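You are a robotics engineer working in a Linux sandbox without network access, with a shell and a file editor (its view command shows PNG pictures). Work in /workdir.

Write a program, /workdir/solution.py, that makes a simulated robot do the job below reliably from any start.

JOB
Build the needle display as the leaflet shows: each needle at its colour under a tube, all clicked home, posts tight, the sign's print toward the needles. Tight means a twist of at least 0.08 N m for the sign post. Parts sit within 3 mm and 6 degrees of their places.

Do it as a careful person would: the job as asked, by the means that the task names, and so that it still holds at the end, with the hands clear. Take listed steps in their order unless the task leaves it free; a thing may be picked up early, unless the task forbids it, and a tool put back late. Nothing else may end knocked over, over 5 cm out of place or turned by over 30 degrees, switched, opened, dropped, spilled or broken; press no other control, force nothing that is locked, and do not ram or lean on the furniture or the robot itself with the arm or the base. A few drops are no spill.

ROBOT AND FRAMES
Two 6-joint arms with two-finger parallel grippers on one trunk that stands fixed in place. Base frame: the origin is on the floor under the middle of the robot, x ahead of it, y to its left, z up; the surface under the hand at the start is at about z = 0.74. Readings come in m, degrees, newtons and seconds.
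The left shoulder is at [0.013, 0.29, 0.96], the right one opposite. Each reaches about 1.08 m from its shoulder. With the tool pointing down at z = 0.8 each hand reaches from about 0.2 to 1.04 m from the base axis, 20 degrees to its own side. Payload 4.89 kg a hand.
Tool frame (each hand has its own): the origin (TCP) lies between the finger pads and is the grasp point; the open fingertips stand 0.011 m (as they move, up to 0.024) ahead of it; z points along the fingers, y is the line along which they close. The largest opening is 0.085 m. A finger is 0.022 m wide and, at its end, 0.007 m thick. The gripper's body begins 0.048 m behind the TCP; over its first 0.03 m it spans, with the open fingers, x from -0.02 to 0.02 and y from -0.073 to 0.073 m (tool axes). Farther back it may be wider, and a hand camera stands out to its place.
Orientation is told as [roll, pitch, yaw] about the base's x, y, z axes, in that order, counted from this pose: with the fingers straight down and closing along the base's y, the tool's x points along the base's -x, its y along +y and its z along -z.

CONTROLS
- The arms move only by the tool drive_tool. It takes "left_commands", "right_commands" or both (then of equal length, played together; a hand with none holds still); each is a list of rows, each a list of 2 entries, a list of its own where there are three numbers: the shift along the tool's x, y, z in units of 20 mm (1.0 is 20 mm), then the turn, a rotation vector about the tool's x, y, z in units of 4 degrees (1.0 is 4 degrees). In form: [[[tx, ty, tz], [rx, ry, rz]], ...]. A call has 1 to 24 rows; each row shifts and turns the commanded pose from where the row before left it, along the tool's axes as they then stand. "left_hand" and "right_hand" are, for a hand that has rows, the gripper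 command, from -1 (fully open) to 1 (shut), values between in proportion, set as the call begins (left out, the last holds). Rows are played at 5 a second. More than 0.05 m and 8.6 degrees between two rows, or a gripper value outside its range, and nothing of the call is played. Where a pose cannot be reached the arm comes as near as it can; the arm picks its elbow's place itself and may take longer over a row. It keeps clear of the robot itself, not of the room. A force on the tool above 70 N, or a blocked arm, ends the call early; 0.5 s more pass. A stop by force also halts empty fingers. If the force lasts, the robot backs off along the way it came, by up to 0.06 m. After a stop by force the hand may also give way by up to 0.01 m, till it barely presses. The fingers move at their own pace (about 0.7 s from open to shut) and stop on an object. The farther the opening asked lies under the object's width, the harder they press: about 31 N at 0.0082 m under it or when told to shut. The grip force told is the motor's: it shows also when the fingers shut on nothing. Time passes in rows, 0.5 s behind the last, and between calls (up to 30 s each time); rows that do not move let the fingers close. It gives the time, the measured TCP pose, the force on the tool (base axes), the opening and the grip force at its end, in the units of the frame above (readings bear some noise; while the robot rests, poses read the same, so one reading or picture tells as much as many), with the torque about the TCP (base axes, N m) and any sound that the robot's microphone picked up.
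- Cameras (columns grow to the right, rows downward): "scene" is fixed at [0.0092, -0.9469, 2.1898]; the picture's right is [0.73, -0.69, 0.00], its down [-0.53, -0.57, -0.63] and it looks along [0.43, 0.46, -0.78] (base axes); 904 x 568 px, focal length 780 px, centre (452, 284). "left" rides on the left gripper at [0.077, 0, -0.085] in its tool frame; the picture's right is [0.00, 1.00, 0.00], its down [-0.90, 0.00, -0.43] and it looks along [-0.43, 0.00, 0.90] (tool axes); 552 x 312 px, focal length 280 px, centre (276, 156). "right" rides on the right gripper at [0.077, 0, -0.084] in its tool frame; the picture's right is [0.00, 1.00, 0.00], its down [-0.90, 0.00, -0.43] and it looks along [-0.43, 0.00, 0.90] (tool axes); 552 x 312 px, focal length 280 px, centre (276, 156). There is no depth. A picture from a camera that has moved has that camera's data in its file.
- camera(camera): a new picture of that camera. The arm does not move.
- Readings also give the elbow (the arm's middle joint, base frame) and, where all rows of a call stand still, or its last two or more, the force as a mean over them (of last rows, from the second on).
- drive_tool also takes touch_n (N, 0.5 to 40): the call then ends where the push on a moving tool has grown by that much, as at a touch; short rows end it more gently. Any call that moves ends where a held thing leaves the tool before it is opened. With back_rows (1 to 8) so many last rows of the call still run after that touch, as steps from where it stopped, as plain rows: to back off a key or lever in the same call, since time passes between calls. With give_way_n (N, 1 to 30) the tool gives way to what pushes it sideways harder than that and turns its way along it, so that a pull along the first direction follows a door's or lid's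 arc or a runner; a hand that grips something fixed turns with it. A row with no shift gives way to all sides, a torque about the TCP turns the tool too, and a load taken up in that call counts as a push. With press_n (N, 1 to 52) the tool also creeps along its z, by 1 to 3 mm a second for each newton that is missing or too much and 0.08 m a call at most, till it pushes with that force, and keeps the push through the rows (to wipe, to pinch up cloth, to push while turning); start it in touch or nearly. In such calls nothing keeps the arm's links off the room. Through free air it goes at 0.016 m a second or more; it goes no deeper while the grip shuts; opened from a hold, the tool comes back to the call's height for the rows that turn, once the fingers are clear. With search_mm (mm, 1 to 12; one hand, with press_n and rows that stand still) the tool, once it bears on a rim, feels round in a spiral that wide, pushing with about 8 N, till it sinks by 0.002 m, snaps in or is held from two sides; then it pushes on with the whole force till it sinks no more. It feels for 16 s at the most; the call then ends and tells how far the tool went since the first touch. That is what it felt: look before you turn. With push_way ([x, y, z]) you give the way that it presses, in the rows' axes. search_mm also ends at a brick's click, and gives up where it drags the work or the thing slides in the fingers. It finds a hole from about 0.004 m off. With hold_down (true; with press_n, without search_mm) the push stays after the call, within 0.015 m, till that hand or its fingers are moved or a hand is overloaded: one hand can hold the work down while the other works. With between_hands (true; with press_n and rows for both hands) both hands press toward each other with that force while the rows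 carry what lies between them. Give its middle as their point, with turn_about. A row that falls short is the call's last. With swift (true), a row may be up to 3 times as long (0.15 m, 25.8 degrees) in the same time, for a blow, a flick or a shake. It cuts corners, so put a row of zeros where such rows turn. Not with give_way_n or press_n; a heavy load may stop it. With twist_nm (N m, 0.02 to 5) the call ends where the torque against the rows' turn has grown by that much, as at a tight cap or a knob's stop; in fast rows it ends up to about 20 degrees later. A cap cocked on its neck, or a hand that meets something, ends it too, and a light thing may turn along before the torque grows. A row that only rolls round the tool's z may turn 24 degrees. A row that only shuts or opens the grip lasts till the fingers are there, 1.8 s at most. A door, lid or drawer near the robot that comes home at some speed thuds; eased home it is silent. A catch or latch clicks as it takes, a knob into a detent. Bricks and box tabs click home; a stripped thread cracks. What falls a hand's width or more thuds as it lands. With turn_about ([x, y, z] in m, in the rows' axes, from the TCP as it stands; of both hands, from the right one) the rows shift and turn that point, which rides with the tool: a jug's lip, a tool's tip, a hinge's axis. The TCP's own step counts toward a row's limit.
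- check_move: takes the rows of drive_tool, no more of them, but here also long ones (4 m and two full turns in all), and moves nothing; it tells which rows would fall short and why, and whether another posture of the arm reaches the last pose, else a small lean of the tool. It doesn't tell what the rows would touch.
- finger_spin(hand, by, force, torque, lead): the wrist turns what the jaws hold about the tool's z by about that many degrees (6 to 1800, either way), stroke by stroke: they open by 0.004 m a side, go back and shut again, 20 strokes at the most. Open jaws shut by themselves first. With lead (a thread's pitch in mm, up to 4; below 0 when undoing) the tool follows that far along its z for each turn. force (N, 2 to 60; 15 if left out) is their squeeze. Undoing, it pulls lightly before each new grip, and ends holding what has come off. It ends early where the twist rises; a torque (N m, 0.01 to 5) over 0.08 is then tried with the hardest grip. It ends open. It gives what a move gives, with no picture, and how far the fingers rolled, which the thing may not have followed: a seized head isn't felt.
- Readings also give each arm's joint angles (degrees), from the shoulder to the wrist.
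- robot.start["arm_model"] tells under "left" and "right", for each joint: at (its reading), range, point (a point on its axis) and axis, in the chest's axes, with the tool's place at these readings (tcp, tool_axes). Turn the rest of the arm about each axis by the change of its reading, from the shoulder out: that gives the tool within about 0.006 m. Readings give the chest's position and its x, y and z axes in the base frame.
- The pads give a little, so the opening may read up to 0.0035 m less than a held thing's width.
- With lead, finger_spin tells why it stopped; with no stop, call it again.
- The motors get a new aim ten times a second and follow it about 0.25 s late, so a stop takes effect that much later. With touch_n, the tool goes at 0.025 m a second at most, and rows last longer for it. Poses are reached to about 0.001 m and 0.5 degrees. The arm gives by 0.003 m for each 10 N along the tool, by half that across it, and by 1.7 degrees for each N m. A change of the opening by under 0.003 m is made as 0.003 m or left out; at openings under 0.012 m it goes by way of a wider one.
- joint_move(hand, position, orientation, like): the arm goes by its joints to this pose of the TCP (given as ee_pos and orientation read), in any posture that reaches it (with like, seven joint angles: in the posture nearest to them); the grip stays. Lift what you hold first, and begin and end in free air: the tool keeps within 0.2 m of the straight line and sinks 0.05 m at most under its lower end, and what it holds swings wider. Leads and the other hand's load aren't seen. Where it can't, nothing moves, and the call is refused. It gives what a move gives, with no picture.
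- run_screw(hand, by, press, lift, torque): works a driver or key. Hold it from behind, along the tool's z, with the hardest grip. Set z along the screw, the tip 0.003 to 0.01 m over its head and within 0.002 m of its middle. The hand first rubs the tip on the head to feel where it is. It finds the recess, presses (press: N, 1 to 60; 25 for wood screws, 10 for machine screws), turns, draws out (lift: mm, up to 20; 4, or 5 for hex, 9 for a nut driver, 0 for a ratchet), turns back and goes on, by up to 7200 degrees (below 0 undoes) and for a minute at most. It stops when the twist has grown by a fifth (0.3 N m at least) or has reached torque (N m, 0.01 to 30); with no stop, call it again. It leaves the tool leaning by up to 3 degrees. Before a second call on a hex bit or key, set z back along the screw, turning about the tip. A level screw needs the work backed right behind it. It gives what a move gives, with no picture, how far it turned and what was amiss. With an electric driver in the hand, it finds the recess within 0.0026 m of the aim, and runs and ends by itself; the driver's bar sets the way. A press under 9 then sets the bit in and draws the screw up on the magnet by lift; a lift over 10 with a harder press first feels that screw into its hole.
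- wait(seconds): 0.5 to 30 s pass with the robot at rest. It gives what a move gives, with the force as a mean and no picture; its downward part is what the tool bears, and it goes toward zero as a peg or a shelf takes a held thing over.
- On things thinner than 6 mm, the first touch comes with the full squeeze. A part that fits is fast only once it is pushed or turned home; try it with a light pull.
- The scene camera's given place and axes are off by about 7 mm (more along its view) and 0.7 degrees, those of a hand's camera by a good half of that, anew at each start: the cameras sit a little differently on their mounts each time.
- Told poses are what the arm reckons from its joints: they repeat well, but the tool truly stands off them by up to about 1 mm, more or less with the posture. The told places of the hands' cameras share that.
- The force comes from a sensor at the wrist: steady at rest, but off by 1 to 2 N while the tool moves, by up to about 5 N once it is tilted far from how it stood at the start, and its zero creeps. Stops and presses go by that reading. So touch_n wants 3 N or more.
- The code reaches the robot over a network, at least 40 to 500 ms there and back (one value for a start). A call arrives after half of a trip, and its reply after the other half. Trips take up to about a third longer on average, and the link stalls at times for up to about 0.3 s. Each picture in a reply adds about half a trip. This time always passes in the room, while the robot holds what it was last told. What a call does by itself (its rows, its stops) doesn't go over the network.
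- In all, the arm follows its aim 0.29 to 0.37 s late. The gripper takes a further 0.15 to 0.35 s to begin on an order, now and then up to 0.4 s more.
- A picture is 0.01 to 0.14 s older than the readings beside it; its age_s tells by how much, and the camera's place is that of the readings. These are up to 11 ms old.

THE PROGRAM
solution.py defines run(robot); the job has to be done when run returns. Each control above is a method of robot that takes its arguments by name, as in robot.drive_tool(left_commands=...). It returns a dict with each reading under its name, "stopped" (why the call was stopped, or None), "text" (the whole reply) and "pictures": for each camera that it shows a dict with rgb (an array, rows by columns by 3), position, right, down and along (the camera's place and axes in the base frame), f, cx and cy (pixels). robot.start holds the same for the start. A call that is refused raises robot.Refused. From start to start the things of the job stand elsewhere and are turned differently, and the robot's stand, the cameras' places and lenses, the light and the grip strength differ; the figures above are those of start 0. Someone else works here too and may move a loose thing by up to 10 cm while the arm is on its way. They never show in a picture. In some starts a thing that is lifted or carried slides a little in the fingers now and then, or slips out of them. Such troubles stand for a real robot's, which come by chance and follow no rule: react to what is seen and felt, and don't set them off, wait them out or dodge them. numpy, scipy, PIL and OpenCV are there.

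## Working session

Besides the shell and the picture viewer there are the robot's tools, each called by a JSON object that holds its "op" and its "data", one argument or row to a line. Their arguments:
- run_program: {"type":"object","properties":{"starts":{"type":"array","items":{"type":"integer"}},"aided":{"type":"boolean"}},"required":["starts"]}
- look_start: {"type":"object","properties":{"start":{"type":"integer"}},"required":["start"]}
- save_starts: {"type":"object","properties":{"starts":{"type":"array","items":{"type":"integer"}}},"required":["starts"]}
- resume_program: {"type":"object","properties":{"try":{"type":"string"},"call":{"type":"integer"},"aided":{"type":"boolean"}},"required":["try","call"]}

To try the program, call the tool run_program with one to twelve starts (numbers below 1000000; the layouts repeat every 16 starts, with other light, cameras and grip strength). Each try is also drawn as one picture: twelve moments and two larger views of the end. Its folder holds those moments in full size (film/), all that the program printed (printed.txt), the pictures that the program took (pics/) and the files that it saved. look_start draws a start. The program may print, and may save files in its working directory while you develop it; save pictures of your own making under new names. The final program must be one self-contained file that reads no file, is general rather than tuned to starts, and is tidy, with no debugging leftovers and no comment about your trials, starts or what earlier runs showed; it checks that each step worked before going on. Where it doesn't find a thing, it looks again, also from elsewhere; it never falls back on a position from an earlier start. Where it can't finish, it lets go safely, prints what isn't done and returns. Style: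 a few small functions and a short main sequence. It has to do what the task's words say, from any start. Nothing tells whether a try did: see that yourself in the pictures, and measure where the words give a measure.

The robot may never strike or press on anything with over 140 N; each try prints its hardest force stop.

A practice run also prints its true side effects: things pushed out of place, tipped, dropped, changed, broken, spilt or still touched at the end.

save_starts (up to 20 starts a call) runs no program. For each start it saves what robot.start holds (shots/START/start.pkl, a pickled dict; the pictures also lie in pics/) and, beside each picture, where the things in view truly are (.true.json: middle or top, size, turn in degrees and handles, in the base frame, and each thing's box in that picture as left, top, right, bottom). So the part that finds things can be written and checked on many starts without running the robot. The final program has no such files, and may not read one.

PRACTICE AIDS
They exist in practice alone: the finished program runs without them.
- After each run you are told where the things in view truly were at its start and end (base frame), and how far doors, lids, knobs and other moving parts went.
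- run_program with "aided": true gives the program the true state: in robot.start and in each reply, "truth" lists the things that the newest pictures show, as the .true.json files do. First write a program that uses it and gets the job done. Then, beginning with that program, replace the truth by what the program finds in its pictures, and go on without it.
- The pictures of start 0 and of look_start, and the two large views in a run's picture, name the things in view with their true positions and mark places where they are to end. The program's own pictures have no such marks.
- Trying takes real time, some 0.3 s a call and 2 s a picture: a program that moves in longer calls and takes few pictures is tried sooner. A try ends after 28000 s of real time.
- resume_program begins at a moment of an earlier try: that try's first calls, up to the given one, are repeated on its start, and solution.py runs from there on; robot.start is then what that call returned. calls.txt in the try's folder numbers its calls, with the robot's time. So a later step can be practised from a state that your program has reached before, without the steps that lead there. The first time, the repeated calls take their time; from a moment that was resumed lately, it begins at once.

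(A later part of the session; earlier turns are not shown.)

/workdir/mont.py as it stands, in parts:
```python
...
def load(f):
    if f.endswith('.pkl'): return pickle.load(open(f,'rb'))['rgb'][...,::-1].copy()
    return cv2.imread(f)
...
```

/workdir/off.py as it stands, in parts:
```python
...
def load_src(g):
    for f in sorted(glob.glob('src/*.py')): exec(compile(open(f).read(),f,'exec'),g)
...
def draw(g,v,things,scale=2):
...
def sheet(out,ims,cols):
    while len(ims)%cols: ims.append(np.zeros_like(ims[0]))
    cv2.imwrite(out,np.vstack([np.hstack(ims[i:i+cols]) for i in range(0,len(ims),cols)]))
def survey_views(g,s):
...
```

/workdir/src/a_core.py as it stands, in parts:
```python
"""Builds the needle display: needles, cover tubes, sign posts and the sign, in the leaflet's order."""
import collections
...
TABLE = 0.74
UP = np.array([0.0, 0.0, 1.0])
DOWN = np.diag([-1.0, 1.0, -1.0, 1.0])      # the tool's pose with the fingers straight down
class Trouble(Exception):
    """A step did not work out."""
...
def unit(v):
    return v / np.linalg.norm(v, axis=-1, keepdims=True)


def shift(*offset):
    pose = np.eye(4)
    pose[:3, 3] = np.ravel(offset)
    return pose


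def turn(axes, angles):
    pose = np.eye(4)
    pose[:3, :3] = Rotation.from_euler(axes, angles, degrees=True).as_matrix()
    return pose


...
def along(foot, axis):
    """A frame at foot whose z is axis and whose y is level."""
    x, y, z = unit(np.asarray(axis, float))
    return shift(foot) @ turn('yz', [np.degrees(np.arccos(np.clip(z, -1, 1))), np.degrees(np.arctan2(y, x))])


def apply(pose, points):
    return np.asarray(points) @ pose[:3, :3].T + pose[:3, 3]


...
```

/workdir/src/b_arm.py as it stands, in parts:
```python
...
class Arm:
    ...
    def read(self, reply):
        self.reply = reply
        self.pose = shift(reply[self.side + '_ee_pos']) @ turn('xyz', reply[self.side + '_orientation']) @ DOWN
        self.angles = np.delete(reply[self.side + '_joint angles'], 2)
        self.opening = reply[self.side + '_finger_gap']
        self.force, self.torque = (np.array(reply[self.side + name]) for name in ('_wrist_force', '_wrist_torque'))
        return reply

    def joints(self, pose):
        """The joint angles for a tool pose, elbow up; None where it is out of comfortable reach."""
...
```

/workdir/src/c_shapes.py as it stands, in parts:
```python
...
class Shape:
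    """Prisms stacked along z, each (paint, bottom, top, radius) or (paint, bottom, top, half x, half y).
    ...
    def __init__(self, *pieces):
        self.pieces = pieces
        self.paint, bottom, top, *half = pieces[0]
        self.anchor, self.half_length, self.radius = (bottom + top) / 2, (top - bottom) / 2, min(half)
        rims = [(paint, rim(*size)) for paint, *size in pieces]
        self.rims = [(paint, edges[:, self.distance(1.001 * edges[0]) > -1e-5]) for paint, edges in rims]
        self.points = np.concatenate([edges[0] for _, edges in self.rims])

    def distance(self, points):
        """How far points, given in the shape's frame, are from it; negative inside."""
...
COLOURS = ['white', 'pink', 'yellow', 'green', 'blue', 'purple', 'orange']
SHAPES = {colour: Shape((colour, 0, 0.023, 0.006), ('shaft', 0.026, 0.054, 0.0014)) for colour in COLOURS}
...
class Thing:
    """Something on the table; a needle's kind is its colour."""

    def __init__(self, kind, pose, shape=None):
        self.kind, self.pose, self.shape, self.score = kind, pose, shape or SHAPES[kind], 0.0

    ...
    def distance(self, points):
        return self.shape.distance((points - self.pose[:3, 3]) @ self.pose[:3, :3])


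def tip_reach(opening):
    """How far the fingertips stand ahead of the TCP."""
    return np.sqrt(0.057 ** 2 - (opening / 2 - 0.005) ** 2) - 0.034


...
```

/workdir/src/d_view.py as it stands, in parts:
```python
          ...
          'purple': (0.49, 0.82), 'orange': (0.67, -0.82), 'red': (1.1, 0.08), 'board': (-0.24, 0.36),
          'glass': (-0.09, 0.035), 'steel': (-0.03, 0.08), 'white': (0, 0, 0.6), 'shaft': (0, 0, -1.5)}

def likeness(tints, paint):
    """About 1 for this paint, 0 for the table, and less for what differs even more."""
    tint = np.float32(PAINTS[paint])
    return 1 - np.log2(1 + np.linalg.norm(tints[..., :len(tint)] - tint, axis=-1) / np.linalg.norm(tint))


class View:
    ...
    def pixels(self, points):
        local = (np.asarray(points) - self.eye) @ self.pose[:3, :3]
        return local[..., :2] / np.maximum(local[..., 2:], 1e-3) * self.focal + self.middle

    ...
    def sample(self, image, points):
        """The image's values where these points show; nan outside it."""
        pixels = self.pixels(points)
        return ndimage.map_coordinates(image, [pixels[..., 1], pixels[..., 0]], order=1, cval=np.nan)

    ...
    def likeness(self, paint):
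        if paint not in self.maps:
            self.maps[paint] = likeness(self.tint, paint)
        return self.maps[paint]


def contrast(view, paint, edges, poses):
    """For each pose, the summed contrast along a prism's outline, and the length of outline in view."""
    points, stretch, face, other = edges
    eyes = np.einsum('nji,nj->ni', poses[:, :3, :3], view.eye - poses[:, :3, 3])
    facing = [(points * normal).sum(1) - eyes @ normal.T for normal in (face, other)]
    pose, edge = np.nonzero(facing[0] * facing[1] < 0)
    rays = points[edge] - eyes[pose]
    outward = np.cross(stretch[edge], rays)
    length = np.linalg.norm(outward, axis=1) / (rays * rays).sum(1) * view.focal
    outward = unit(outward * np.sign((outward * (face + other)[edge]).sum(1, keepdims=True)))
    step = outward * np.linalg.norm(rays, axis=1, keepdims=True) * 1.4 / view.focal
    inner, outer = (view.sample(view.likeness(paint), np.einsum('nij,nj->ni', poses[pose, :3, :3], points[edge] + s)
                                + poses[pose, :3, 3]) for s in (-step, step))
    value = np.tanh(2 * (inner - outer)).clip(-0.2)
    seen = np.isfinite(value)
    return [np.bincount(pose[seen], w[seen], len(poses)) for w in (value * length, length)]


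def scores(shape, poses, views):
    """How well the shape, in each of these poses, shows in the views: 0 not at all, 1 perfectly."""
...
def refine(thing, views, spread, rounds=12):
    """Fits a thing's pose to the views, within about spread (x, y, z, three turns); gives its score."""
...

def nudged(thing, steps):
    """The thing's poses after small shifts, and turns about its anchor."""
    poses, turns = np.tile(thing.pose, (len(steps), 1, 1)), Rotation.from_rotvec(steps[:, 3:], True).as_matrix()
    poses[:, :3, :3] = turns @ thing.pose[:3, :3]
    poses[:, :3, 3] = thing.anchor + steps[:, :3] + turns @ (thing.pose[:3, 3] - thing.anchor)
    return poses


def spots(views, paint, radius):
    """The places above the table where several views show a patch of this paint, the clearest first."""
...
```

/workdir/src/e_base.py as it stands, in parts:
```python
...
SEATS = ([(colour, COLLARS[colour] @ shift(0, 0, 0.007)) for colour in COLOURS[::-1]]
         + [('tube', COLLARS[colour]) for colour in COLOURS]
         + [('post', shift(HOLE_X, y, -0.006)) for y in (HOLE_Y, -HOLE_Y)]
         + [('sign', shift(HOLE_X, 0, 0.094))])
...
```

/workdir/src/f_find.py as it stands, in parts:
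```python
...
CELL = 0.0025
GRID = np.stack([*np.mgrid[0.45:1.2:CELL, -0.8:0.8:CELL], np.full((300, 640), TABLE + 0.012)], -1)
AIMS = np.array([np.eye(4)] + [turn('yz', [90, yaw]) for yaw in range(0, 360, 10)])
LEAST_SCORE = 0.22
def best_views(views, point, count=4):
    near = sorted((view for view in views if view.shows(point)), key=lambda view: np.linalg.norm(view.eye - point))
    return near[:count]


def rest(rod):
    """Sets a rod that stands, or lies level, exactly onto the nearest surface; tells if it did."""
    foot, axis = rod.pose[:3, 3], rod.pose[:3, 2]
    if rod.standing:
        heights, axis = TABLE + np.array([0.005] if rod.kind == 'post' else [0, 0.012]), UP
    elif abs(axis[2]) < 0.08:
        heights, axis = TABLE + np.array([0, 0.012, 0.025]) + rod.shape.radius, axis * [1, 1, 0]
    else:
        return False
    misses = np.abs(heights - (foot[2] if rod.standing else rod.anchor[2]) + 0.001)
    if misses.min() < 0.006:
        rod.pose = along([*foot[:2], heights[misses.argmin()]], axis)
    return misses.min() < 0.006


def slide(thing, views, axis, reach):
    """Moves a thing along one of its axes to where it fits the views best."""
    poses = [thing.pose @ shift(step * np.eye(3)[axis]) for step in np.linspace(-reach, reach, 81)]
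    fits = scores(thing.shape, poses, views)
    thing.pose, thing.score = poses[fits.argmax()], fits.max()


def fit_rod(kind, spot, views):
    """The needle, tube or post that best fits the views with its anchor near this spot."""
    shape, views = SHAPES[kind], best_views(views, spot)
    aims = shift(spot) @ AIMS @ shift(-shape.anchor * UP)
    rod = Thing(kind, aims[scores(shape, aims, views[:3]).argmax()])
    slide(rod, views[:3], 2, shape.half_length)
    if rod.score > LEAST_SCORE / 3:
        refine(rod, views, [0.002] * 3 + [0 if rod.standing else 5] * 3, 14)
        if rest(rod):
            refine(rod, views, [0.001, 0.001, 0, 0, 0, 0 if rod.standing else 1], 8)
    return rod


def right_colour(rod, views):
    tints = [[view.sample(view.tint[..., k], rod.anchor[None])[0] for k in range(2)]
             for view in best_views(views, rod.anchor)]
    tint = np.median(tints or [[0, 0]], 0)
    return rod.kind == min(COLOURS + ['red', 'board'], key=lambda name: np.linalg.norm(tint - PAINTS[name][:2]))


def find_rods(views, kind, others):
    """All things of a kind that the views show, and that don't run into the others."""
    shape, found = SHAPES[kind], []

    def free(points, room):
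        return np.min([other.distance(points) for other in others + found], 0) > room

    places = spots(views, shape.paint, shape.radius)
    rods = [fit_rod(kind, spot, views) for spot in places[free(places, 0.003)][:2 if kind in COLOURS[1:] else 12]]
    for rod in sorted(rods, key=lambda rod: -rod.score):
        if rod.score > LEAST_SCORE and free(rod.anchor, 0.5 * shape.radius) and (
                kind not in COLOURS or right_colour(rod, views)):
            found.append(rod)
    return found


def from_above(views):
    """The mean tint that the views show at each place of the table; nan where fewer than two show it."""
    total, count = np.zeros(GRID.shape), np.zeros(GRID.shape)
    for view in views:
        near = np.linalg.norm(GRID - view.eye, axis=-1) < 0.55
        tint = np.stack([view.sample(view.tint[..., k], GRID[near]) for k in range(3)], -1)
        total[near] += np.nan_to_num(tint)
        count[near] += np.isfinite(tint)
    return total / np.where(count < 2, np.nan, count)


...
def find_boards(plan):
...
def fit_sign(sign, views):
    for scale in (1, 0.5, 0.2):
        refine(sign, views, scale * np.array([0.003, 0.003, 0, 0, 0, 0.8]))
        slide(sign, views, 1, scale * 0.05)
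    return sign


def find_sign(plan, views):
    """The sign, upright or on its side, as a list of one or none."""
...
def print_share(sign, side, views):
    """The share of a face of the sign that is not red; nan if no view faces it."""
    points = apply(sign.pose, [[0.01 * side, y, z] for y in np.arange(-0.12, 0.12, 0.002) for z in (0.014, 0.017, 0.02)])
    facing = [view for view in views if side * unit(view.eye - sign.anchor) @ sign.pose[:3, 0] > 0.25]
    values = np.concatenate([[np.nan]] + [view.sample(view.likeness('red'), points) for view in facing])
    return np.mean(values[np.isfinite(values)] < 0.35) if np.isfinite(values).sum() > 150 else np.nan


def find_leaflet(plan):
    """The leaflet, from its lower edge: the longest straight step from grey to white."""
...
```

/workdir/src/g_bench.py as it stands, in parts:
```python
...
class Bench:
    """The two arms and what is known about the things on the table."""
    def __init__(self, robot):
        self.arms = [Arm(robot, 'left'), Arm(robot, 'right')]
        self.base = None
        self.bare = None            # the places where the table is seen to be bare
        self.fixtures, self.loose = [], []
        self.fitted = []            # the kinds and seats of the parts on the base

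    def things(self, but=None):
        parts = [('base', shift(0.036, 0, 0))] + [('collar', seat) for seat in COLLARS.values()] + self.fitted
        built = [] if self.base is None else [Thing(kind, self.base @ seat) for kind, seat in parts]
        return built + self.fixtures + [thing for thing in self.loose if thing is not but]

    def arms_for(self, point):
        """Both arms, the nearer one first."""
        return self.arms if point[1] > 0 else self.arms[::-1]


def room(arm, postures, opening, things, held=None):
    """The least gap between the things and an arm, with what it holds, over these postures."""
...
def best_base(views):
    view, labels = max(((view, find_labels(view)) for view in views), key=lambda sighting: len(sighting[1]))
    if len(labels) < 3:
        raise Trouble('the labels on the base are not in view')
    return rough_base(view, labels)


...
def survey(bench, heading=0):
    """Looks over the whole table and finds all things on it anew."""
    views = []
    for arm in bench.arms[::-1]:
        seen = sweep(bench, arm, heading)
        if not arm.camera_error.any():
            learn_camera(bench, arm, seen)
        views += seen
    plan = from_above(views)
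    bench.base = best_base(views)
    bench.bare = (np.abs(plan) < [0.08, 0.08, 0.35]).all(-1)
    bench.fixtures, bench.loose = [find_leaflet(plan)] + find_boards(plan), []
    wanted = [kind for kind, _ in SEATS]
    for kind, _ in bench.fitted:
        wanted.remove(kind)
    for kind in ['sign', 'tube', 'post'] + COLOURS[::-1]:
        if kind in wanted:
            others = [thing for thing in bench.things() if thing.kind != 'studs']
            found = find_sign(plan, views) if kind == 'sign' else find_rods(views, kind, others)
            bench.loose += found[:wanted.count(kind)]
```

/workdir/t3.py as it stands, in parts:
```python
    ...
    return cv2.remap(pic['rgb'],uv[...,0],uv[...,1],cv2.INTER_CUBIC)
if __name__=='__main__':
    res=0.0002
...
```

```bash
cd /workdir; python3 - <<'E'
p='src/f_find.py'; s=open(p).read()
a=s.index("def fit_rod"); b=s.index("def right_colour")
s=s[:a]+'''def fit_rod(rod, views):
    refine(rod, views, [0.002] * 3 + [0 if rod.standing else 5] * 3, 14)
    if rest(rod):
        refine(rod, views, [0.001, 0.001, 0, 0, 0, 0 if rod.standing else 1], 8)
    return rod


def guesses_at(kind, spot, views):
    """The likeliest ways for a needle, tube or post to stand or lie with its anchor near a spot."""
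    shape, views = SHAPES[kind], best_views(views, spot, 3)
    guesses = [along([*spot[:2], height], UP) for height in foot_heights(kind)
               if abs(height + shape.anchor - spot[2]) < shape.half_length + 0.006]
    if spot[2] < TABLE + 0.055:
        aims = shift(spot) @ AIMS @ shift(-shape.anchor * UP)
        fits = scores(shape, aims, views)
        peaks = np.flatnonzero(fits == ndimage.maximum_filter(fits, 5, mode='wrap'))
        guesses += list(aims[peaks[np.argsort(-fits[peaks])[:2]]])
    rods = [Thing(kind, pose) for pose in guesses]
    for rod in rods:
        slide(rod, views, 2, 0 if rod.standing else shape.half_length)
    return rods


def guesses_on(kind, board, views):
    """The likeliest places for a needle, tube or post to stand on a board."""
    x, y = board.shape.pieces[0][3:]
    offsets = np.mgrid[0.01 - x:x - 0.01:0.003, 0.01 - y:y - 0.01:0.003]
    poses = np.tile(board.pose @ shift(0, 0, foot_heights(kind)[-1] - TABLE), (offsets[0].size, 1, 1))
    poses[:, :2, 3] += offsets.reshape(2, -1).T @ board.pose[:2, :2].T
    fits = scores(Shape(SHAPES[kind].pieces[0]), poses, best_views(views, board.anchor, 3))
    peaks = np.flatnonzero(fits == ndimage.maximum_filter(fits.reshape(offsets[0].shape), 9).ravel())
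    return [Thing(kind, poses[k], score=fits[k]) for k in peaks]


'''+s[b:]
a=s.index("def find_rods"); b=s.index("def from_above")
s=s[:a]+'''def find_rods(views, kind, count, others):
    """Up to so many things of a kind that the views show, and that don't run into the others."""
    shape, found = SHAPES[kind], []
    solid = [other for other in others if other.kind != 'studs']

    def free(points, gap):
        return np.min([other.distance(points) for other in solid + found], 0) > gap

    places = spots(views, shape.paint, shape.radius)
    guesses = [rod for spot in places[free(places, 0.003)][:count + 5] for rod in guesses_at(kind, spot, views)]
    guesses += [rod for board in others if board.kind == 'board' for rod in guesses_on(kind, board, views)]
    guesses = sorted(guesses, key=lambda rod: -rod.score)[:3 * count + 3]
    rods = [fit_rod(rod, best_views(views, rod.anchor)) for rod in guesses if rod.score > LEAST_SCORE / 3]
    for rod in sorted(rods, key=lambda rod: -rod.score * (1.5 if rod.standing and kind != 'tube' else 1)):
        spine = apply(rod.pose, np.linspace(0.015, shape.length - 0.005, 12)[:, None] * UP)
        if rod.score > LEAST_SCORE and free(spine, 0.6 * shape.radius).all() and (
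                kind not in COLOURS or right_colour(rod, views)):
            found.append(rod)
    return found[:count + EXTRA]


'''+s[b:]
s=s.replace("AIMS = np.array([np.eye(4)] + [turn","EXTRA = 0\nAIMS = np.array([turn")
s=s.replace('''def rest(rod):''','''def foot_heights(kind):
    """The heights at which a needle, tube or post can stand; the last is that on its board."""
    return TABLE + np.array([0.005] if kind == 'post' else [0, 0.012])


def rest(rod):''').replace("heights, axis = TABLE + np.array([0.005] if rod.kind == 'post' else [0, 0.012]), UP","heights, axis = foot_heights(rod.kind), UP")
s=s.replace("np.linspace(-reach, reach, 81)","np.arange(-reach, reach + 1e-6, 0.001)")
open(p,'w').write(s)
p='src/c_shapes.py'; s=open(p).read()
s=s.replace("""    def __init__(self, kind, pose, shape=None):
        self.kind, self.pose, self.shape, self.score = kind, pose, shape or SHAPES[kind], 0.0""","""    def __init__(self, kind, pose, shape=None, score=0.0):
        self.kind, self.pose, self.shape, self.score = kind, pose, shape or SHAPES[kind], score""")
s=s.replace("""        rims = [(paint""","""        self.length = max(top for _, _, top, *_ in pieces)
        rims = [(paint""")
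open(p,'w').write(s)
p='src/d_view.py'; s=open(p).read()
s=s.replace("value = np.tanh(2 * (inner - outer)).clip(-0.2)","value = np.tanh(2 * (inner - outer))")
s=s.replace("'steel': (-0.03, 0.08)","'steel': (-0.02, 0.07, -0.3)")
open(p,'w').write(s)
p='src/g_bench.py'; s=open(p).read()
s=s.replace("""            others = [thing for thing in bench.things() if thing.kind != 'studs']
            found = find_sign(plan, views) if kind == 'sign' else find_rods(views, kind, others)
            bench.loose += found[:wanted.count(kind)]
""","""            bench.loose += (find_sign(plan, views) if kind == 'sign' else
                            find_rods(views, kind, wanted.count(kind), bench.things()))
""")
open(p,'w').write(s)
E
cat > f1.py <<'E'
from off import *
G=globals(); load_src(G)
import time,sys,os
EXTRA=1; LEAST_SCORE=.12
exec(os.environ.get('X',''))
for s in map(int,sys.argv[1:]):
    V,T=survey_views(G,s); plan=from_above(V); t0=time.time()
    class Rb: start=pickle.load(open(f'shots/{s%16}/start.pkl','rb'))
    b=Bench(Rb); b.base=best_base(V); b.fixtures=[find_leaflet(plan)]+find_boards(plan); b.loose=find_sign(plan,V)
    p=[t for t in T if 'sign post' in t['name']]
    if len(p)<2:
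        a=np.radians(p[0]['yaw']); c=np.array(p[0]['centre']); T+=[dict(name='sign post',centre=c+k*.06*np.array([np.cos(a),np.sin(a),0])) for k in (1,-1)]
    o=[]
    for k,n in [('tube',7),('post',2)]+[(c,1) for c in COLOURS[::-1]]:
        F=find_rods(V,k,n,b.things()); b.loose+=F[:n]; w=k[:2]+':'
        for i,r in enumerate(F):
            c=apply(r.pose,[0,0,r.shape.length/2]); d=min((c-t['centre'] for t in T if (k if k!='post' else 'sign post') in t['name']),key=np.linalg.norm)*1000; e=np.linalg.norm(d)
            w+=('|' if i==n else ' ')+'%.0f'%(100*r.score)+('s' if r.standing and k=='tube' else '')+('' if i>=n and e>8 else '(BAD)' if e>8 else '(%.0f)'%e if e>2.5 else '')
        o.append(w+('MISS' if len(F)<n else ''))
    print(s,'%.0fs'%(time.time()-t0),' '.join(o).replace(': ',':'),flush=True)
    pickle.dump(([(t.kind,t.pose,t.shape.pieces) for t in b.fixtures+b.loose],b.base,(np.abs(plan) < [0.08, 0.08, 0.35]).all(-1)),open(f'view/w{s}.pkl','wb'))
E
cat > par.sh <<'E'
#!/bin/bash
(python3 $1 0 17 18 20 24 25 > /tmp/a.txt 2>&1 &  python3 $1 26 27 29 30 31 > /tmp/b.txt 2>&1; wait); cat /tmp/a.txt /tmp/b.txt
E
chmod +x par.sh; ./par.sh f1.py
```

```text
0 29s tu:64 61 60(3) 59(3) 57 56 56|20 po:43 39|23 or:55 pu:38 bl:30 gr:40 ye:56 pi:44|24 wh:47
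17 32s tu:73 70 70 67(3) 64 52s 49(6)|24 po:55 51|27 or:60|41 pu:37|20 bl:30 gr:46|22 ye:54 pi:43 wh:41
18 36s tu:63 62 61 60 59s 57 54|23 po:49 45|13 or:50 pu:30 bl:25 gr:38 ye:43 pi:39 wh:36
20 37s tu:67(3) 66 63 62(3) 61 52s 48(7)|22 po:53 52 or:50 pu:36|18 bl:26|16 gr:34 ye:47 pi:43 wh:38|26
24 35s tu:68 67 64 64 63 58 51s|26 po:51 50 or:55 pu:38 bl:27 gr:38 ye:47 pi:45 wh:35
25 33s tu:74 65 62 60 57s 57 56s|19 po:54 46|18 or:54 pu:43 bl:38 gr:50|17 ye:50 pi:47|19 wh:38
26 29s tu:63 63 62 61 60(3) 60(3) 55s|20 po:53 39 or:56 pu:35 bl:29 gr:41 ye:51 pi:42|24 wh:44
27 34s tu:62 60 59(3) 54 53s 51s 28(BAD)|23 po:46 36(3)|23 or:51 pu:37 bl:31 gr:41 ye:47 pi:43 wh:37|21
29 36s tu:70(4) 69(3) 69(3) 65(3) 61s(3) 59 57s(3)|19 po:53(3) 33(3) or:52 pu:33 bl:33 gr:43|21 ye:45 pi:41 wh:39|15
30 35s tu:65 63 62 60(3) 59 58 48s|19 po:39 30|27 or:56 pu:40 bl:31 gr:41 ye:50 pi:44 wh:39|17
31 33s tu:64 60 60(3) 58 57 56s 54s|20 po:48 47|24 or:49 pu:35 bl:26 gr:41 ye:45 pi:42|23 wh:38|20
```

```bash
cd /workdir; python3 - <<'E'
p='src/f_find.py'; s=open(p).read()
a=s.index("def guesses_on"); b=s.index("def right_colour")
s=s[:a]+'''def guesses_on(kind, board, views):
    """The likeliest places for a needle, tube or post to stand on a board."""
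    shape, views, rods = SHAPES[kind], best_views(views, board.anchor), []
    feet = GRID[board.distance(GRID) < -0.0009] * [1, 1, 0] + foot_heights(kind)[-1] * UP
    alike = sum(np.nan_to_num(view.sample(view.likeness(shape.paint), feet + shape.anchor * UP)) for view in views)
    poses = np.array([shift(foot) for foot in feet[np.argsort(-alike)[:200]]])
    for fit, pose in sorted(zip(scores(shape, poses, views), poses), key=lambda guess: -guess[0]):
        if all(np.linalg.norm(rod.pose - pose) > 0.02 for rod in rods):
            rods.append(Thing(kind, pose, score=fit))
    return rods


'''+s[b:]
open(p,'w').write(s)
E
export OMP_NUM_THREADS=1 OPENBLAS_NUM_THREADS=1; ./par.sh f1.py
python3 - <<'E'
from off import *
G=globals(); load_src(G)
ims=[]
for s,c in ((27,(.813,-.449,.761)),(17,None),(20,None)):
    V,T=survey_views(G,s); W=[Thing(k,p) for k,p,_ in pickle.load(open(f'view/w{s}.pkl','rb'))[0] if k=='tube']
    if c is None: c=apply(W[-1].pose,[0,0,.0375]); t=min(T,key=lambda t:np.linalg.norm(c-t['centre'])); print(s,c,W[-1].pose[2,2],t['centre'],t['tilt'])
    c=np.array(c)
    for v in best_views(V,c,4):
        u=np.int32(v.pixels(c)*2); im=np.pad(draw(G,v,W),((150,150),(150,150),(0,0)))
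        ims.append(im[u[1]:u[1]+300,u[0]:u[0]+300])
    while len(ims)%4: ims.append(ims[0]*0)
sheet('view/p.png',ims,4)
E
```

```text
0 27s tu:64 61 60(3) 59(3) 57 56 56|20 po:43 39|36 or:55 pu:38 bl:30 gr:40 ye:56 pi:44|24 wh:47
17 25s tu:73 70 70 67(3) 64 52s 49(6)|24 po:55 51|27 or:60|41 pu:37|20 bl:30 gr:46|22 ye:54 pi:43|21 wh:41
18 22s tu:63 62 61 60 59s 57 54|23 po:49 45|18 or:50 pu:30 bl:25|17 gr:38 ye:43 pi:39|25 wh:36
20 26s tu:67(3) 66 63 62(3) 61 52s 48(7)|22 po:53 53|26 or:50 pu:36|18 bl:26|16 gr:34 ye:47 pi:43 wh:38|26
24 23s tu:68 67 64 64 63 58 51s|26 po:51 50|34 or:55 pu:38 bl:27|20 gr:38 ye:47 pi:45 wh:35|14
25 20s tu:74 65 62 60 57s 57 56s|19 po:54 46 or:54 pu:43 bl:38 gr:50|17 ye:50 pi:47|23 wh:38
26 27s tu:63 63 62 61 60(3) 60(3) 55s|20 po:53 39 or:56 pu:35 bl:29|21 gr:41 ye:51 pi:42|24 wh:44|19
27 23s tu:62 60 59(3) 54 53s 51s 28(BAD)|23 po:46 36(3)|23 or:51 pu:37 bl:31 gr:41 ye:47 pi:43 wh:37|21
29 22s tu:70(4) 69(3) 69(3) 65(3) 61s(3) 59 57s(3)|19 po:53(3) 33(3) or:52 pu:33 bl:33|17 gr:43|21 ye:45 pi:41 wh:39|15
30 25s tu:65 63 62 60(3) 59 58 48s|19 po:39 30|27 or:56 pu:40 bl:31|17 gr:41 ye:50 pi:44 wh:39|17
31 24s tu:64 60 60(3) 58 57 56s 54s|20 po:48 47|24 or:49 pu:35 bl:26|17 gr:41 ye:45 pi:42|23 wh:38|20
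17 [ 0.80187666 -0.17005253  0.75466833] 0.12654968532866523 [0.799, -0.167, 0.759] 101
20 [ 0.83130452 -0.34345168  0.75863216] 0.09432575723384018 [0.833, -0.346, 0.752] 90
```

View /workdir/view/p.png

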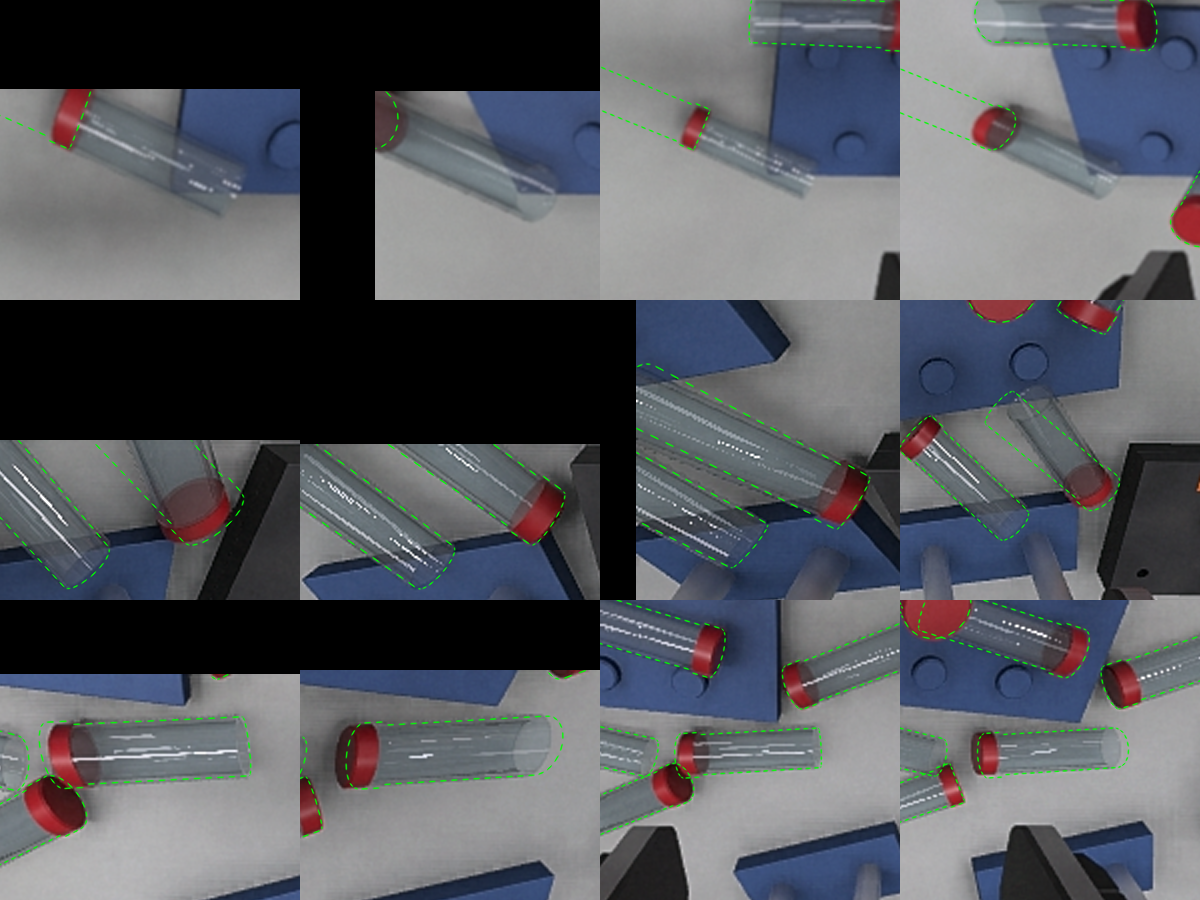

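```bash
cd /workdir; python3 - <<'E'
p='src/d_view.py'; s=open(p).read()
a=s.index("def contrast"); b=s.index("def nudged")
s=s[:a]+'''def contrast(view, paint, edges, poses, inside, outside):
    """For each pose, the summed contrast across a prism's outline, and the length of outline in view."""
    points, stretch, face, other = edges
    eyes = np.einsum('nji,nj->ni', poses[:, :3, :3], view.eye - poses[:, :3, 3])
    facing = [(points * normal).sum(1) - eyes @ normal.T for normal in (face, other)]
    pose, edge = np.nonzero(facing[0] * facing[1] < 0)
    rays = points[edge] - eyes[pose]
    outward, pixel = np.cross(stretch[edge], rays), np.linalg.norm(rays, axis=1, keepdims=True) / view.focal
    length = np.linalg.norm(outward, axis=1) / pixel[:, 0] ** 2 / view.focal
    outward = unit(outward * np.sign((outward * (face + other)[edge]).sum(1, keepdims=True)))
    steps = np.array([-np.maximum(inside, 1.4 * pixel), np.maximum(outside, 1.4 * pixel)]) * outward
    inner, outer = view.sample(view.likeness(paint),
                               (poses[pose, :3, :3] @ (rays + steps)[..., None])[..., 0] + view.eye)
    value = np.tanh(2 * (inner - outer))
    seen = np.isfinite(value)
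    return [np.bincount(pose[seen], w[seen], len(poses)) for w in (value * length, length)]


def scores(shape, poses, views, slack=0.0):
    """How well the shape shows in the views within slack of each of these poses: 0 not at all, 1 perfectly."""
    parts = []
    for (paint, edges), (_, _, _, *half) in zip(shape.rims, shape.pieces):
        if paint:
            total, length = np.sum([contrast(view, paint, edges, np.asarray(poses), min(slack, *half), slack)
                                    for view in views], 0)
            parts.append(total / (length + 20))
    return np.mean(parts, 0)


def refine(thing, views, spread, rounds=14):
    """Fits a thing's pose to the views, searching about spread (x, y, z, three turns) far; gives its score."""
    random, scatter = np.random.default_rng(0), np.eye(6)
    for level in range(rounds):
        steps = random.multivariate_normal(np.zeros(6), scatter, 16)
        steps = np.concatenate([steps, -steps])
        fits = scores(thing.shape, nudged(thing, steps * spread), views, 1.5 * spread[0] * 0.8 ** level)
        best = steps[np.argsort(fits)[-7:]]
        thing.pose = nudged(thing, best.mean(0, keepdims=True) * spread)[0]
        scatter = 0.55 * scatter + 0.35 * best.T @ best / len(best)
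    thing.score = scores(thing.shape, [thing.pose], views)[0]
    return thing.score


'''+s[b:]
open(p,'w').write(s)
p='src/f_find.py'; s=open(p).read()
s=s.replace("fits = scores(shape, aims, views)","fits = scores(shape, aims, views, 0.004)")
s=s.replace("""        slide(rod, views, 2, 0 if rod.standing else shape.half_length)""","""        slide(rod, views, 2, 0 if rod.standing else shape.half_length, 0.003)""")
s=s.replace('''def slide(thing, views, axis, reach):''','''def slide(thing, views, axis, reach, slack):''').replace("np.arange(-reach, reach + 1e-6, 0.001)]\n    fits = scores(thing.shape, poses, views)","np.arange(-reach, reach + 1e-6, slack)]\n    fits = scores(thing.shape, poses, views, slack)")
s=s.replace("slide(sign, views, 1, scale * 0.05)","slide(sign, views, 1, scale * 0.05, scale * 0.002)")
s=s.replace("zip(scores(shape, poses, views), poses)","zip(scores(shape, poses, views, 0.003), poses)")
s=s.replace("[0 if rod.standing else 5] * 3, 14)","[0 if rod.standing else 5] * 3)")
open(p,'w').write(s)
E
export OMP_NUM_THREADS=1 OPENBLAS_NUM_THREADS=1; ./par.sh f1.py; python3 -m cProfile -s cumtime f1.py 0 | head -32 | cut -c1-130
```

```text
0 27s tu:64 61 60(3) 59(3) 57 56 56|23 po:43 39 or:55 pu:38|18 bl:30 gr:40|17 ye:56 pi:44|24 wh:47
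17 27s tu:73 70 70 67(3) 64 52s 21s(BAD)|20 po:55 51|28 or:60|41 pu:36|19 bl:30 gr:46 ye:54 pi:43|20 wh:41
18 26s tu:63 62 61 61 60(5) 59s 54|25 po:49 45 or:50 pu:30 bl:25 gr:38 ye:43 pi:39|25 wh:36
20 29s tu:67(3) 64(3) 63 62(3) 61 61 52s|17 po:53 53|26 or:50 pu:36|18 bl:26 gr:34 ye:47 pi:43 wh:38
24 28s tu:68 67 66 64 63 58 51s|28 po:51 50 or:55 pu:38 bl:27|19 gr:38 ye:47 pi:45 wh:35|16
25 23s tu:74 65 62 60 57s 57 56s|18 po:54 46 or:54 pu:43 bl:38 gr:50|18 ye:50 pi:47|26 wh:38
26 25s tu:63 63 61 61 60(3) 60(3) 55s|20 po:53 39 or:56 pu:35 bl:29 gr:41 ye:51 pi:44 wh:44|21
27 25s tu:66 62 60 59(3) 54 53s 51s|23 po:46 36(3) or:51 pu:37 bl:31 gr:41 ye:47 pi:43 wh:37
29 26s tu:69(4) 69(3) 69(3) 65(3) 61s(3) 59 57s(3)|29 po:53(3) 33(3) or:52 pu:33|20 bl:33 gr:43|22 ye:45 pi:41 wh:39|20
30 30s tu:65 63 63 62 60(5) 58 48s|19 po:39 30|28 or:56 pu:40 bl:31 gr:41 ye:50 pi:44 wh:39|21
31 30s tu:64 61 60 58 57 56s 54s|20 po:48 47 or:49 pu:35 bl:26|17 gr:41|25 ye:45 pi:42 wh:38|20
0 25s tu:64 61 60(3) 59(3) 57 56 56|23 po:43 39 or:55 pu:38|18 bl:30 gr:40|17 ye:56 pi:44|24 wh:47
         4255656 function calls (4237752 primitive calls) in 26.975 seconds

   Ordered by: cumulative time

   ncalls  tottime  percall  cumtime  percall filename:lineno(function)
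    536/1    0.006    0.000   26.978   26.978 {built-in method builtins.exec}
        1    0.004    0.004   26.978   26.978 f1.py:1(<module>)
        9    0.004    0.000   20.616    2.291 f_find.py:86(find_rods)
     1926    0.156    0.000   15.053    0.008 d_view.py:86(scores)
    14070    7.228    0.001   14.664    0.001 d_view.py:68(contrast)
      130    0.215    0.002   13.782    0.106 d_view.py:97(refine)
       75    0.002    0.000   12.433    0.166 f_find.py:44(fit_rod)
    25337    0.098    0.000    4.567    0.000 d_view.py:54(sample)
        9    0.238    0.026    4.454    0.495 d_view.py:119(spots)
   124561    3.463    0.000    3.463    0.000 {method 'reduce' of 'numpy.ufunc' objects}
    78189    0.848    0.000    3.018    0.000 _linalg.py:2623(norm)
    25337    0.211    0.000    2.715    0.000 _interpolation.py:374(map_coordinates)
       27    0.055    0.002    2.223    0.082 f_find.py:67(guesses_on)
1577/1401    0.002    0.000    2.142    0.002 {built-in method builtins.max}
        1    0.000    0.000    2.140    2.140 g_bench.py:103(best_base)
       25    0.000    0.000    2.139    0.086 g_bench.py:104(<genexpr>)
       24    0.005    0.000    2.139    0.089 e_base.py:71(find_labels)
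       24    0.445    0.019    2.091    0.087 e_base.py:38(label_candidates)
    25737    1.753    0.000    1.761    0.000 d_view.py:46(pixels)
    25337    1.706    0.000    1.706    0.000 {built-in method scipy.ndimage._nd_image.geometric_transform}
       72    0.004    0.000    1.590    0.022 __init__.py:1(<module>)
      260    0.549    0.002    1.571    0.006 d_view.py:11(likeness)
    14394    0.015    0.000    1.571    0.000 d_view.py:62(likeness)
        1    0.000    0.000    1.532    1.532 f_find.py:143(find_sign)
        2    0.000    0.000    1.504    0.752 f_find.py:136(fit_sign)
    14099    0.509    0.000    1.455    0.000 numeric.py:1556(cross)
```

```bash
cd /workdir; export OMP_NUM_THREADS=1 OPENBLAS_NUM_THREADS=1; python3 - <<'E'
from off import *
G=globals(); load_src(G)
for s in (18,30):
    V,T=survey_views(G,s); W=[Thing(k,p) for k,p,_ in pickle.load(open(f'view/w{s}.pkl','rb'))[0] if k=='tube']
    for w in W:
        c=apply(w.pose,[0,0,.0375]); t=min(T,key=lambda t:np.linalg.norm(c-t['centre']))
        if np.linalg.norm(c-t['centre'])>.004: print(s,c.round(4),w.pose[2,2].round(3),t['centre'],t['tilt'],[v.eye.round(2).tolist() for v in best_views(V,w.anchor)])
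V,T=survey_views(G,17); P=spots(V,'red',.0122); c=np.array([.799,-.167,.759]); 
for i,p in enumerate(P):
  if np.linalg.norm(p-c)<.045:
    print(i,p.round(3),[v.eye.round(2).tolist() for v in best_views(V,p)])
    for r in guesses_at('tube',p,V):
        s0=r.score; fit_rod(r,best_views(V,r.anchor)); print('  ',round(s0,2),round(r.score,2),(apply(r.pose,[0,0,.0375])-c).round(4),r.pose[:3,2].round(2))
E
```

```text
18 [ 0.89   -0.2897  0.7479] 0.284 [0.887, -0.289, 0.752] 90 [[0.73, -0.26, 0.99], [0.73, -0.48, 0.99], [0.66, -0.26, 1.03], [0.65, -0.04, 1.03]]
30 [ 0.8382 -0.2892  0.7476] 0.276 [0.836, -0.288, 0.752] 90 [[0.72, -0.26, 0.99], [0.72, -0.48, 0.99], [0.65, -0.26, 1.03], [0.66, -0.48, 1.03]]
14 [ 0.824 -0.143  0.758] [[0.73, -0.04, 0.98], [0.67, -0.01, 0.92], [0.73, -0.26, 0.98], [0.81, 0.06, 0.97]]
   0.64 0.63 [-0.0014  0.0008  0.0022] [ 0.78  0.6  -0.18]
   0.31 0.28 [ 0.0521  0.0418 -0.0068] [-0.77 -0.64  0.  ]
```

```bash
cd /workdir; python3 - <<'E'
p='src/d_view.py'; s=open(p).read()
s=s.replace("""    parts = []
    for (paint""","""    poses, parts = np.asarray(poses), []
    for (paint""").replace("np.asarray(poses), min(slack","poses, min(slack")
s=s.replace("""    return np.mean(parts, 0)
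""","""    sunk = TABLE - 0.0015 - (poses[:, 2, :3] @ shape.points.T).min(1) - poses[:, 2, 3]
    return np.mean(parts, 0) - 30 * sunk.clip(0)
""")
open(p,'w').write(s)
p='src/f_find.py'; s=open(p).read()
s=s.replace("[:count + 5]","[:2 * count + 4]")
s=s.replace("""0 if rod.standing else 1], 8)
    return rod""","""0 if rod.standing else 1], 8)
    rod.pose = along(rod.pose[:3, 3], rod.pose[:3, 2])
    return rod""")
s=s.replace('''scale * 0.002)
    return sign''','''scale * 0.002)
    front, back = np.nan_to_num([print_share(sign, side, views) for side in (-1, 1)], nan=0.45)
    if back > front:
        sign.pose = sign.pose @ turn('z', 180)
    return sign''')
open(p,'w').write(s)
p='src/g_bench.py'; s=open(p).read()
s=s.replace("""        return built + self.fixtures + [thing for thing in self.loose if thing is not but]
""","""        around = [thing for thing in self.fixtures if thing.kind != 'studs' or not (but and but.standing)]
        return built + around + [thing for thing in self.loose if thing is not but]
""")
open(p,'w').write(s)
E
cat > src/h_pick.py <<'E'


# ---------------------------------------------------------------- planning a grasp

ROOMY, TIGHT = 0.008, -0.002
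EASY_POSTURE = np.array([0, 30, 75, 105, 90, 0])

# How a part is handled: the height of the fingertips on it when it stands and when it lies,
# and the height from which the hand comes straight down.
Handling = collections.namedtuple('Handling', 'standing lying rise')
HANDLING = {'tube': Handling(0.053, 0.042, 0.075), 'post': Handling(0.08, 0.08, 0.055),
            'sign': Handling(0.02, None, 0.035), **{colour: Handling(0.008, 0.013, 0.06) for colour in COLOURS}}

# A grasp is the tool's pose in the part's frame; the goal is where the part is to be let go.
Grasp = collections.namedtuple('Grasp', 'pose width')
Plan = collections.namedtuple('Plan', 'merit arm part grasp goal seats')


def grasp_on(part, height, lean, depth, corner=0, flip=0):
    """A grasp with the fingertips' middle, or a corner, at this height and that deep beyond the part's axis."""
    width = 2 * part.shape.radius
    return Grasp(shift(depth, 0, height) @ turn('y', -lean) @ DOWN
                 @ shift(0.011 * corner, 0, -tip_reach(width)) @ turn('z', flip), width)


def spun(grasp, angle):
    return grasp._replace(pose=turn('z', angle) @ grasp.pose)


def seating_grasps(part):
    """The grasps from which a part can go straight to its seat."""
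    standing, lying, _ = HANDLING[part.kind]
    if part.kind == 'sign':
        return [spun(grasp_on(part, standing, lean, 0.005, 0, flip), side) for side in (90, -90)
                for lean, flip in ((10, 0), (25, 0), (10, 180), (25, 180), (35, 180), (45, 180))]
    if part.standing:
        return [grasp_on(part, standing, lean, 0.003) for lean in (15, 25, 35, 45)]
    return [grasp_on(part, lying, lean, part.shape.radius - 0.0024, 1) for lean in (45, 38, 52)]


def carrying_grasps(part):
    """The grasps from above by which a lying part can be laid down elsewhere."""
    _, bottom, top, radius = max(part.shape.pieces, key=lambda piece: (piece[2] - piece[1]) * piece[3])
    grasps = [grasp_on(part, height + 0.011 * np.sign(90 - lean), lean, depth, np.sign(90 - lean), flip)
              for height in np.linspace(bottom + 0.013, top - 0.015, 3) for flip in (0, 180)
              for lean, depth in ((65, radius - 0.003), (90, radius - 0.003), (90, 0.004), (115, radius - 0.003))]
    if part.kind == 'tube':
        ends = grasp_on(part, part.shape.length / 2, 90, 0.005 + tip_reach(2 * radius) - tip_reach(part.shape.length))
        grasps += [Grasp(ends.pose @ turn('z', side), part.shape.length) for side in (90, -90)]
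    return grasps


def access(arm, part_pose, kind, grasp, play, things):
    """How good a grasp is to come straight down to: the room on the way, less a little for an awkward posture."""
    pose, opening = part_pose @ grasp.pose, grasp.width + play
    angles = arm.joints(pose)
    gap = room(arm, [angles], opening, things)
    if gap < TIGHT:
        return -np.inf
    way = [arm.joints(shift(0, 0, z) @ pose) for z in np.linspace(0.006, HANDLING[kind].rise + 0.004, 5)]
    gap = min(ROOMY, gap + 0.006 * (gap > 0.0005), room(arm, way, opening, things))
    return gap - 6e-6 * np.abs(angles - EASY_POSTURE).sum() if gap > TIGHT else -np.inf


WIDE, NARROW = 0.009, 0.006     # the play with which the fingers come down on a part, and leave it
SPINS = range(0, 360, 15)


def best(options):
    return max(options, key=lambda option: option[0], default=(-np.inf, None))


def direct_plans(bench, arm, parts, seat):
    """The ways for an arm to take one of these parts straight to the seat."""
    seat, goals = bench.base @ seat, {}
    for part in parts:
        things, spins = bench.things(part), [0] if part.kind == 'sign' else SPINS
        for k, grasp in enumerate(seating_grasps(part)):
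            merit, angle = best((access(arm, part.pose, part.kind, spun(grasp, angle), WIDE, things), angle)
                                for angle in (spins if part.standing else [0]))
            if merit == -np.inf:
                continue
            if (part.standing, k) not in goals:
                goals[part.standing, k] = best((access(arm, seat, part.kind, spun(grasp, end), NARROW, things), end)
                                               for end in spins)
            goal_merit, end = goals[part.standing, k]
            yield Plan(np.dot(sorted([merit, goal_merit]), [0.9, 0.1]), arm, part, spun(grasp, angle),
                       seat @ turn('z', end - angle), True)


def resting_places(bench, arm, part):
    """Poses on bare table in which a part can lie with room all round, and be taken from to its seat."""
    inland = ndimage.distance_transform_edt(ndimage.binary_closing(bench.bare, iterations=2)) * CELL
    points, things = GRID[::8, ::8][inland[::8, ::8] > 0.035], bench.things()
    gaps = np.min([thing.distance(points) for thing in things], 0)
    cost = np.linalg.norm(apply(arm.mirror, points) - [0.72, -0.25, TABLE], axis=1) - 12 * np.minimum(gaps, 0.075)
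    poses = [shift(x, y, TABLE + part.shape.radius) @ turn('yz', [90, yaw]) @ shift(0, 0, -part.shape.length / 2)
             for x, y, _ in points[np.argsort(cost)[:12:4]] for yaw in range(0, 360, 30)]
    return [pose for pose in poses
            if min(thing.distance(apply(pose, part.shape.points)).min() for thing in things) > 0.008
            and access(arm, pose, part.kind, seating_grasps(part)[0], WIDE, things) > 0.005]


def detour_plans(bench, arm, parts):
    """The ways for an arm to lay one of these parts down where it is easier to take."""
    lying = [part for part in parts if not part.standing and part.kind != 'sign']
    ways = [(access(arm, part.pose, part.kind, grasp, WIDE, bench.things(part)), part, grasp)
            for part in lying for grasp in carrying_grasps(part)]
    ways = sorted((way for way in ways if way[0] > -np.inf), key=lambda way: -way[0])[:6]
    places = resting_places(bench, arm, lying[0]) if ways else []
    for merit, part, grasp in ways:
        goal_merit, goal = best((access(arm, pose, part.kind, grasp, NARROW, bench.things(part)), pose)
                                for pose in places)
        yield Plan(min(merit, goal_merit) - 0.003, arm, part, grasp, goal, False)


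def choose(bench, kind, seat):
    """The best plan for getting a part of this kind to its seat, or nearer to that."""
    parts = [part for part in bench.loose if part.kind == kind]
    if not parts:
        raise Trouble('it is not to be seen')
    near, far = bench.arms_for(np.mean([part.anchor for part in parts], 0))
    plans = []
    for more in (direct_plans(bench, near, parts, seat), detour_plans(bench, near, parts),
                 direct_plans(bench, far, parts, seat), detour_plans(bench, far, parts)):
        plans += [plan for plan in more if plan.merit > -np.inf]
        if best(plans)[0] > 0.002:
            break
    if not plans:
        raise Trouble('the fingers cannot get at it')
    return best(plans)
E
cat > p1.py <<'E'
"""offline planner test"""
from off import *
G=globals(); load_src(G)
import time,sys
def world(s):
    W,base,bare=pickle.load(open(f'view/w{s}.pkl','rb'))
    class Rb: start=pickle.load(open(f'shots/{s%16}/start.pkl','rb'))
    b=Bench(Rb); T=[Thing(k,p,Shape(*pc) if k in('board','studs') else None) for k,p,pc in W]; b.base=base; b.bare=bare
    b.fixtures=[t for t in T if t.kind in('board','studs','leaflet')]; b.loose=[t for t in T if t not in b.fixtures]
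    return b
if __name__=='__main__':
  for s in map(int,sys.argv[1:]):
    b=world(s); o=[]; t0=time.time()
    for kind,seat in SEATS:
        for _ in range(3):
            try: p=choose(b,kind,seat)
            except Trouble as e: o.append('!!'+kind); break
            lean=np.degrees(np.arccos(-p.grasp.pose[2,2]))
            o.append('%s%s%s%.0f:%.0f'%(kind[:2] if kind not in COLOURS else '',p.arm.side[0].upper(),'' if p.seats else '=' if p.grasp.width>.05 else '~',lean,p.merit*1000))
            if p.seats: b.loose.remove(p.part); break
            p.part.pose=p.goal
        b.fitted.append((kind,seat))
    print(s,'%.0fs'%(time.time()-t0),' '.join(o).replace('tu',''),flush=True)
E
export OMP_NUM_THREADS=1 OPENBLAS_NUM_THREADS=1; ./par.sh f1.py | cut -c1-60; ./par.sh p1.py
```

```text
0 23s tu:64 61 60(3) 59(3) 57 56 56|20 po:43 39 or:55 pu:38|
17 23s tu:73 70 70 67(3) 64 52s 22(BAD)|21s po:55 51|27 or:M
18 23s tu:63 62 61 61(3) 59s 57 54|24 po:49 45 or:50 pu:30 b
20 24s tu:67(3) 64(3) 63 62(3) 61 59 52s|17 po:53 53|26 or:5
24 21s tu:68 67 66 64 63 58 51s|21 po:51 50 or:55 pu:38 bl:2
25 21s tu:74 65 62 60 57s 57 56s|24 po:54 46 or:54 pu:43 bl:
26 23s tu:63 62 61 61 60(3) 60(3) 55s|20 po:53 39 or:56 pu:3
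27 23s tu:66 62 60 59(3) 54 53s 51s|23 po:46 36(3) or:51 pu:
29 23s tu:69(4) 69(3) 69(3) 65(3) 61s(3) 59 57s(3)|29 po:53(
30 23s tu:65 63 63 62 58 58 48s|19 po:39 30|17 or:56 pu:40 b
31 22s tu:64 61 60 58 57 56s 54s|20 po:48 47 or:49 pu:35 bl:
0 47s L25:7 L25:7 L15:7 L15:7 L15:7 L15:7 L15:7 R52:7 R~115:5 R52:6 R=90:4 R38:7 R~115:4 R52:6 R~115:4 R52:6 R=90:4 R38:7 R~65:-0 R38:7 poR25:7 poR15:7 siR10:7
17 32s !!orange L15:7 L15:7 L15:8 L15:7 L15:8 !!white R25:7 R45:7 R52:6 R=90:4 R38:7 R=90:5 R45:7 L=90:4 L38:4 R~90:4 R38:7 poR35:7 poR15:8 siR25:7
18 27s L15:7 L15:7 L15:7 L15:7 L15:7 L15:8 L15:8 R35:7 R38:7 R52:5 R=90:4 R38:7 R52:6 R~65:-0 R52:6 R~65:-4 R38:7 poR45:7 poR15:7 siL35:7
20 39s L25:7 L15:7 L15:7 L15:7 L15:7 L15:7 L15:8 R15:7 R45:7 R=90:5 R38:7 R~115:5 R52:6 R~90:4 R52:6 R=90:-1 R38:7 R=90:3 R38:7 poR25:7 poR15:8 siR25:7
24 24s L35:6 L25:7 L15:7 L15:7 L15:7 L15:7 L15:7 R15:7 R52:7 R52:6 R52:6 R52:6 R=90:4 R38:7 R~90:4 R52:6 poR35:7 poR15:8 siR35:7
25 33s L15:7 L15:7 L15:7 L15:7 L15:7 L15:7 L15:7 R25:7 R15:7 R38:7 R52:7 R~90:5 R38:7 R=90:5 R38:7 R~65:4 R52:6 poR35:7 poR15:8 siL10:7
26 39s L25:7 L25:7 L15:7 L15:7 L15:7 L15:7 L15:7 R15:7 R52:7 R38:5 R=90:4 R38:7 R~90:4 R52:6 R~90:4 R52:6 R=90:5 R45:7 poR15:7 poR15:8 siR10:7
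27 32s L15:7 L15:7 L15:7 L15:7 L15:7 L15:7 L15:7 R15:7 R15:7 R38:7 R45:7 R38:7 R=90:5 R38:7 R=90:4 R38:7 poR25:7 poR25:7 siL25:7
29 27s L15:7 L15:7 L15:7 L15:7 L15:7 L15:8 L15:8 R15:7 R15:7 R38:7 R38:7 R38:7 R38:7 R~90:4 R52:6 poR25:7 poR15:8 siL25:7
30 36s L15:7 L15:7 L15:7 L15:7 L15:7 L15:7 L15:7 R15:7 R~90:5 R45:7 R=90:5 R52:7 R~90:5 R45:7 R=90:4 R45:7 !!be !!be poR25:7 poR25:7 siL25:7
31 24s L25:7 L15:7 L15:7 L15:7 L15:7 L15:7 L15:8 R15:7 R15:7 R52:7 R52:7 R38:7 R52:6 R52:6 poR25:7 poR15:7 siR10:7
```

```bash
cd /workdir; export OMP_NUM_THREADS=1 OPENBLAS_NUM_THREADS=1; python3 f1.py 17; python3 - <<'E'
from off import *
G=globals(); load_src(G)
from p1 import world
V,T=survey_views(G,17); b=world(17)
for t in b.things():
    for nm,c in (('orange',[.905,.454,.765]),('tubecap',[.824,-.143,.758])):
        d=t.distance(np.array(c))
        if d<.012: print(nm,t.kind,round(float(d),4),t.pose[:3,3].round(3),t.pose[:3,2].round(2))
E
```

```text
17 22s tu:73 70 70 67(3) 64 52s 22(BAD)|21s po:55 51|27 or:MISS pu:36|19 bl:30 gr:46 ye:54 pi:43|22 wh:41
orange studs 0.006 [0.873 0.409 0.74 ] [0. 0. 1.]
tubecap board 0.0072 [ 0.866 -0.199  0.74 ] [0. 0. 1.]
orange tube -0.0047 [0.928 0.388 0.764] [-0.33  0.94  0.  ]
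```

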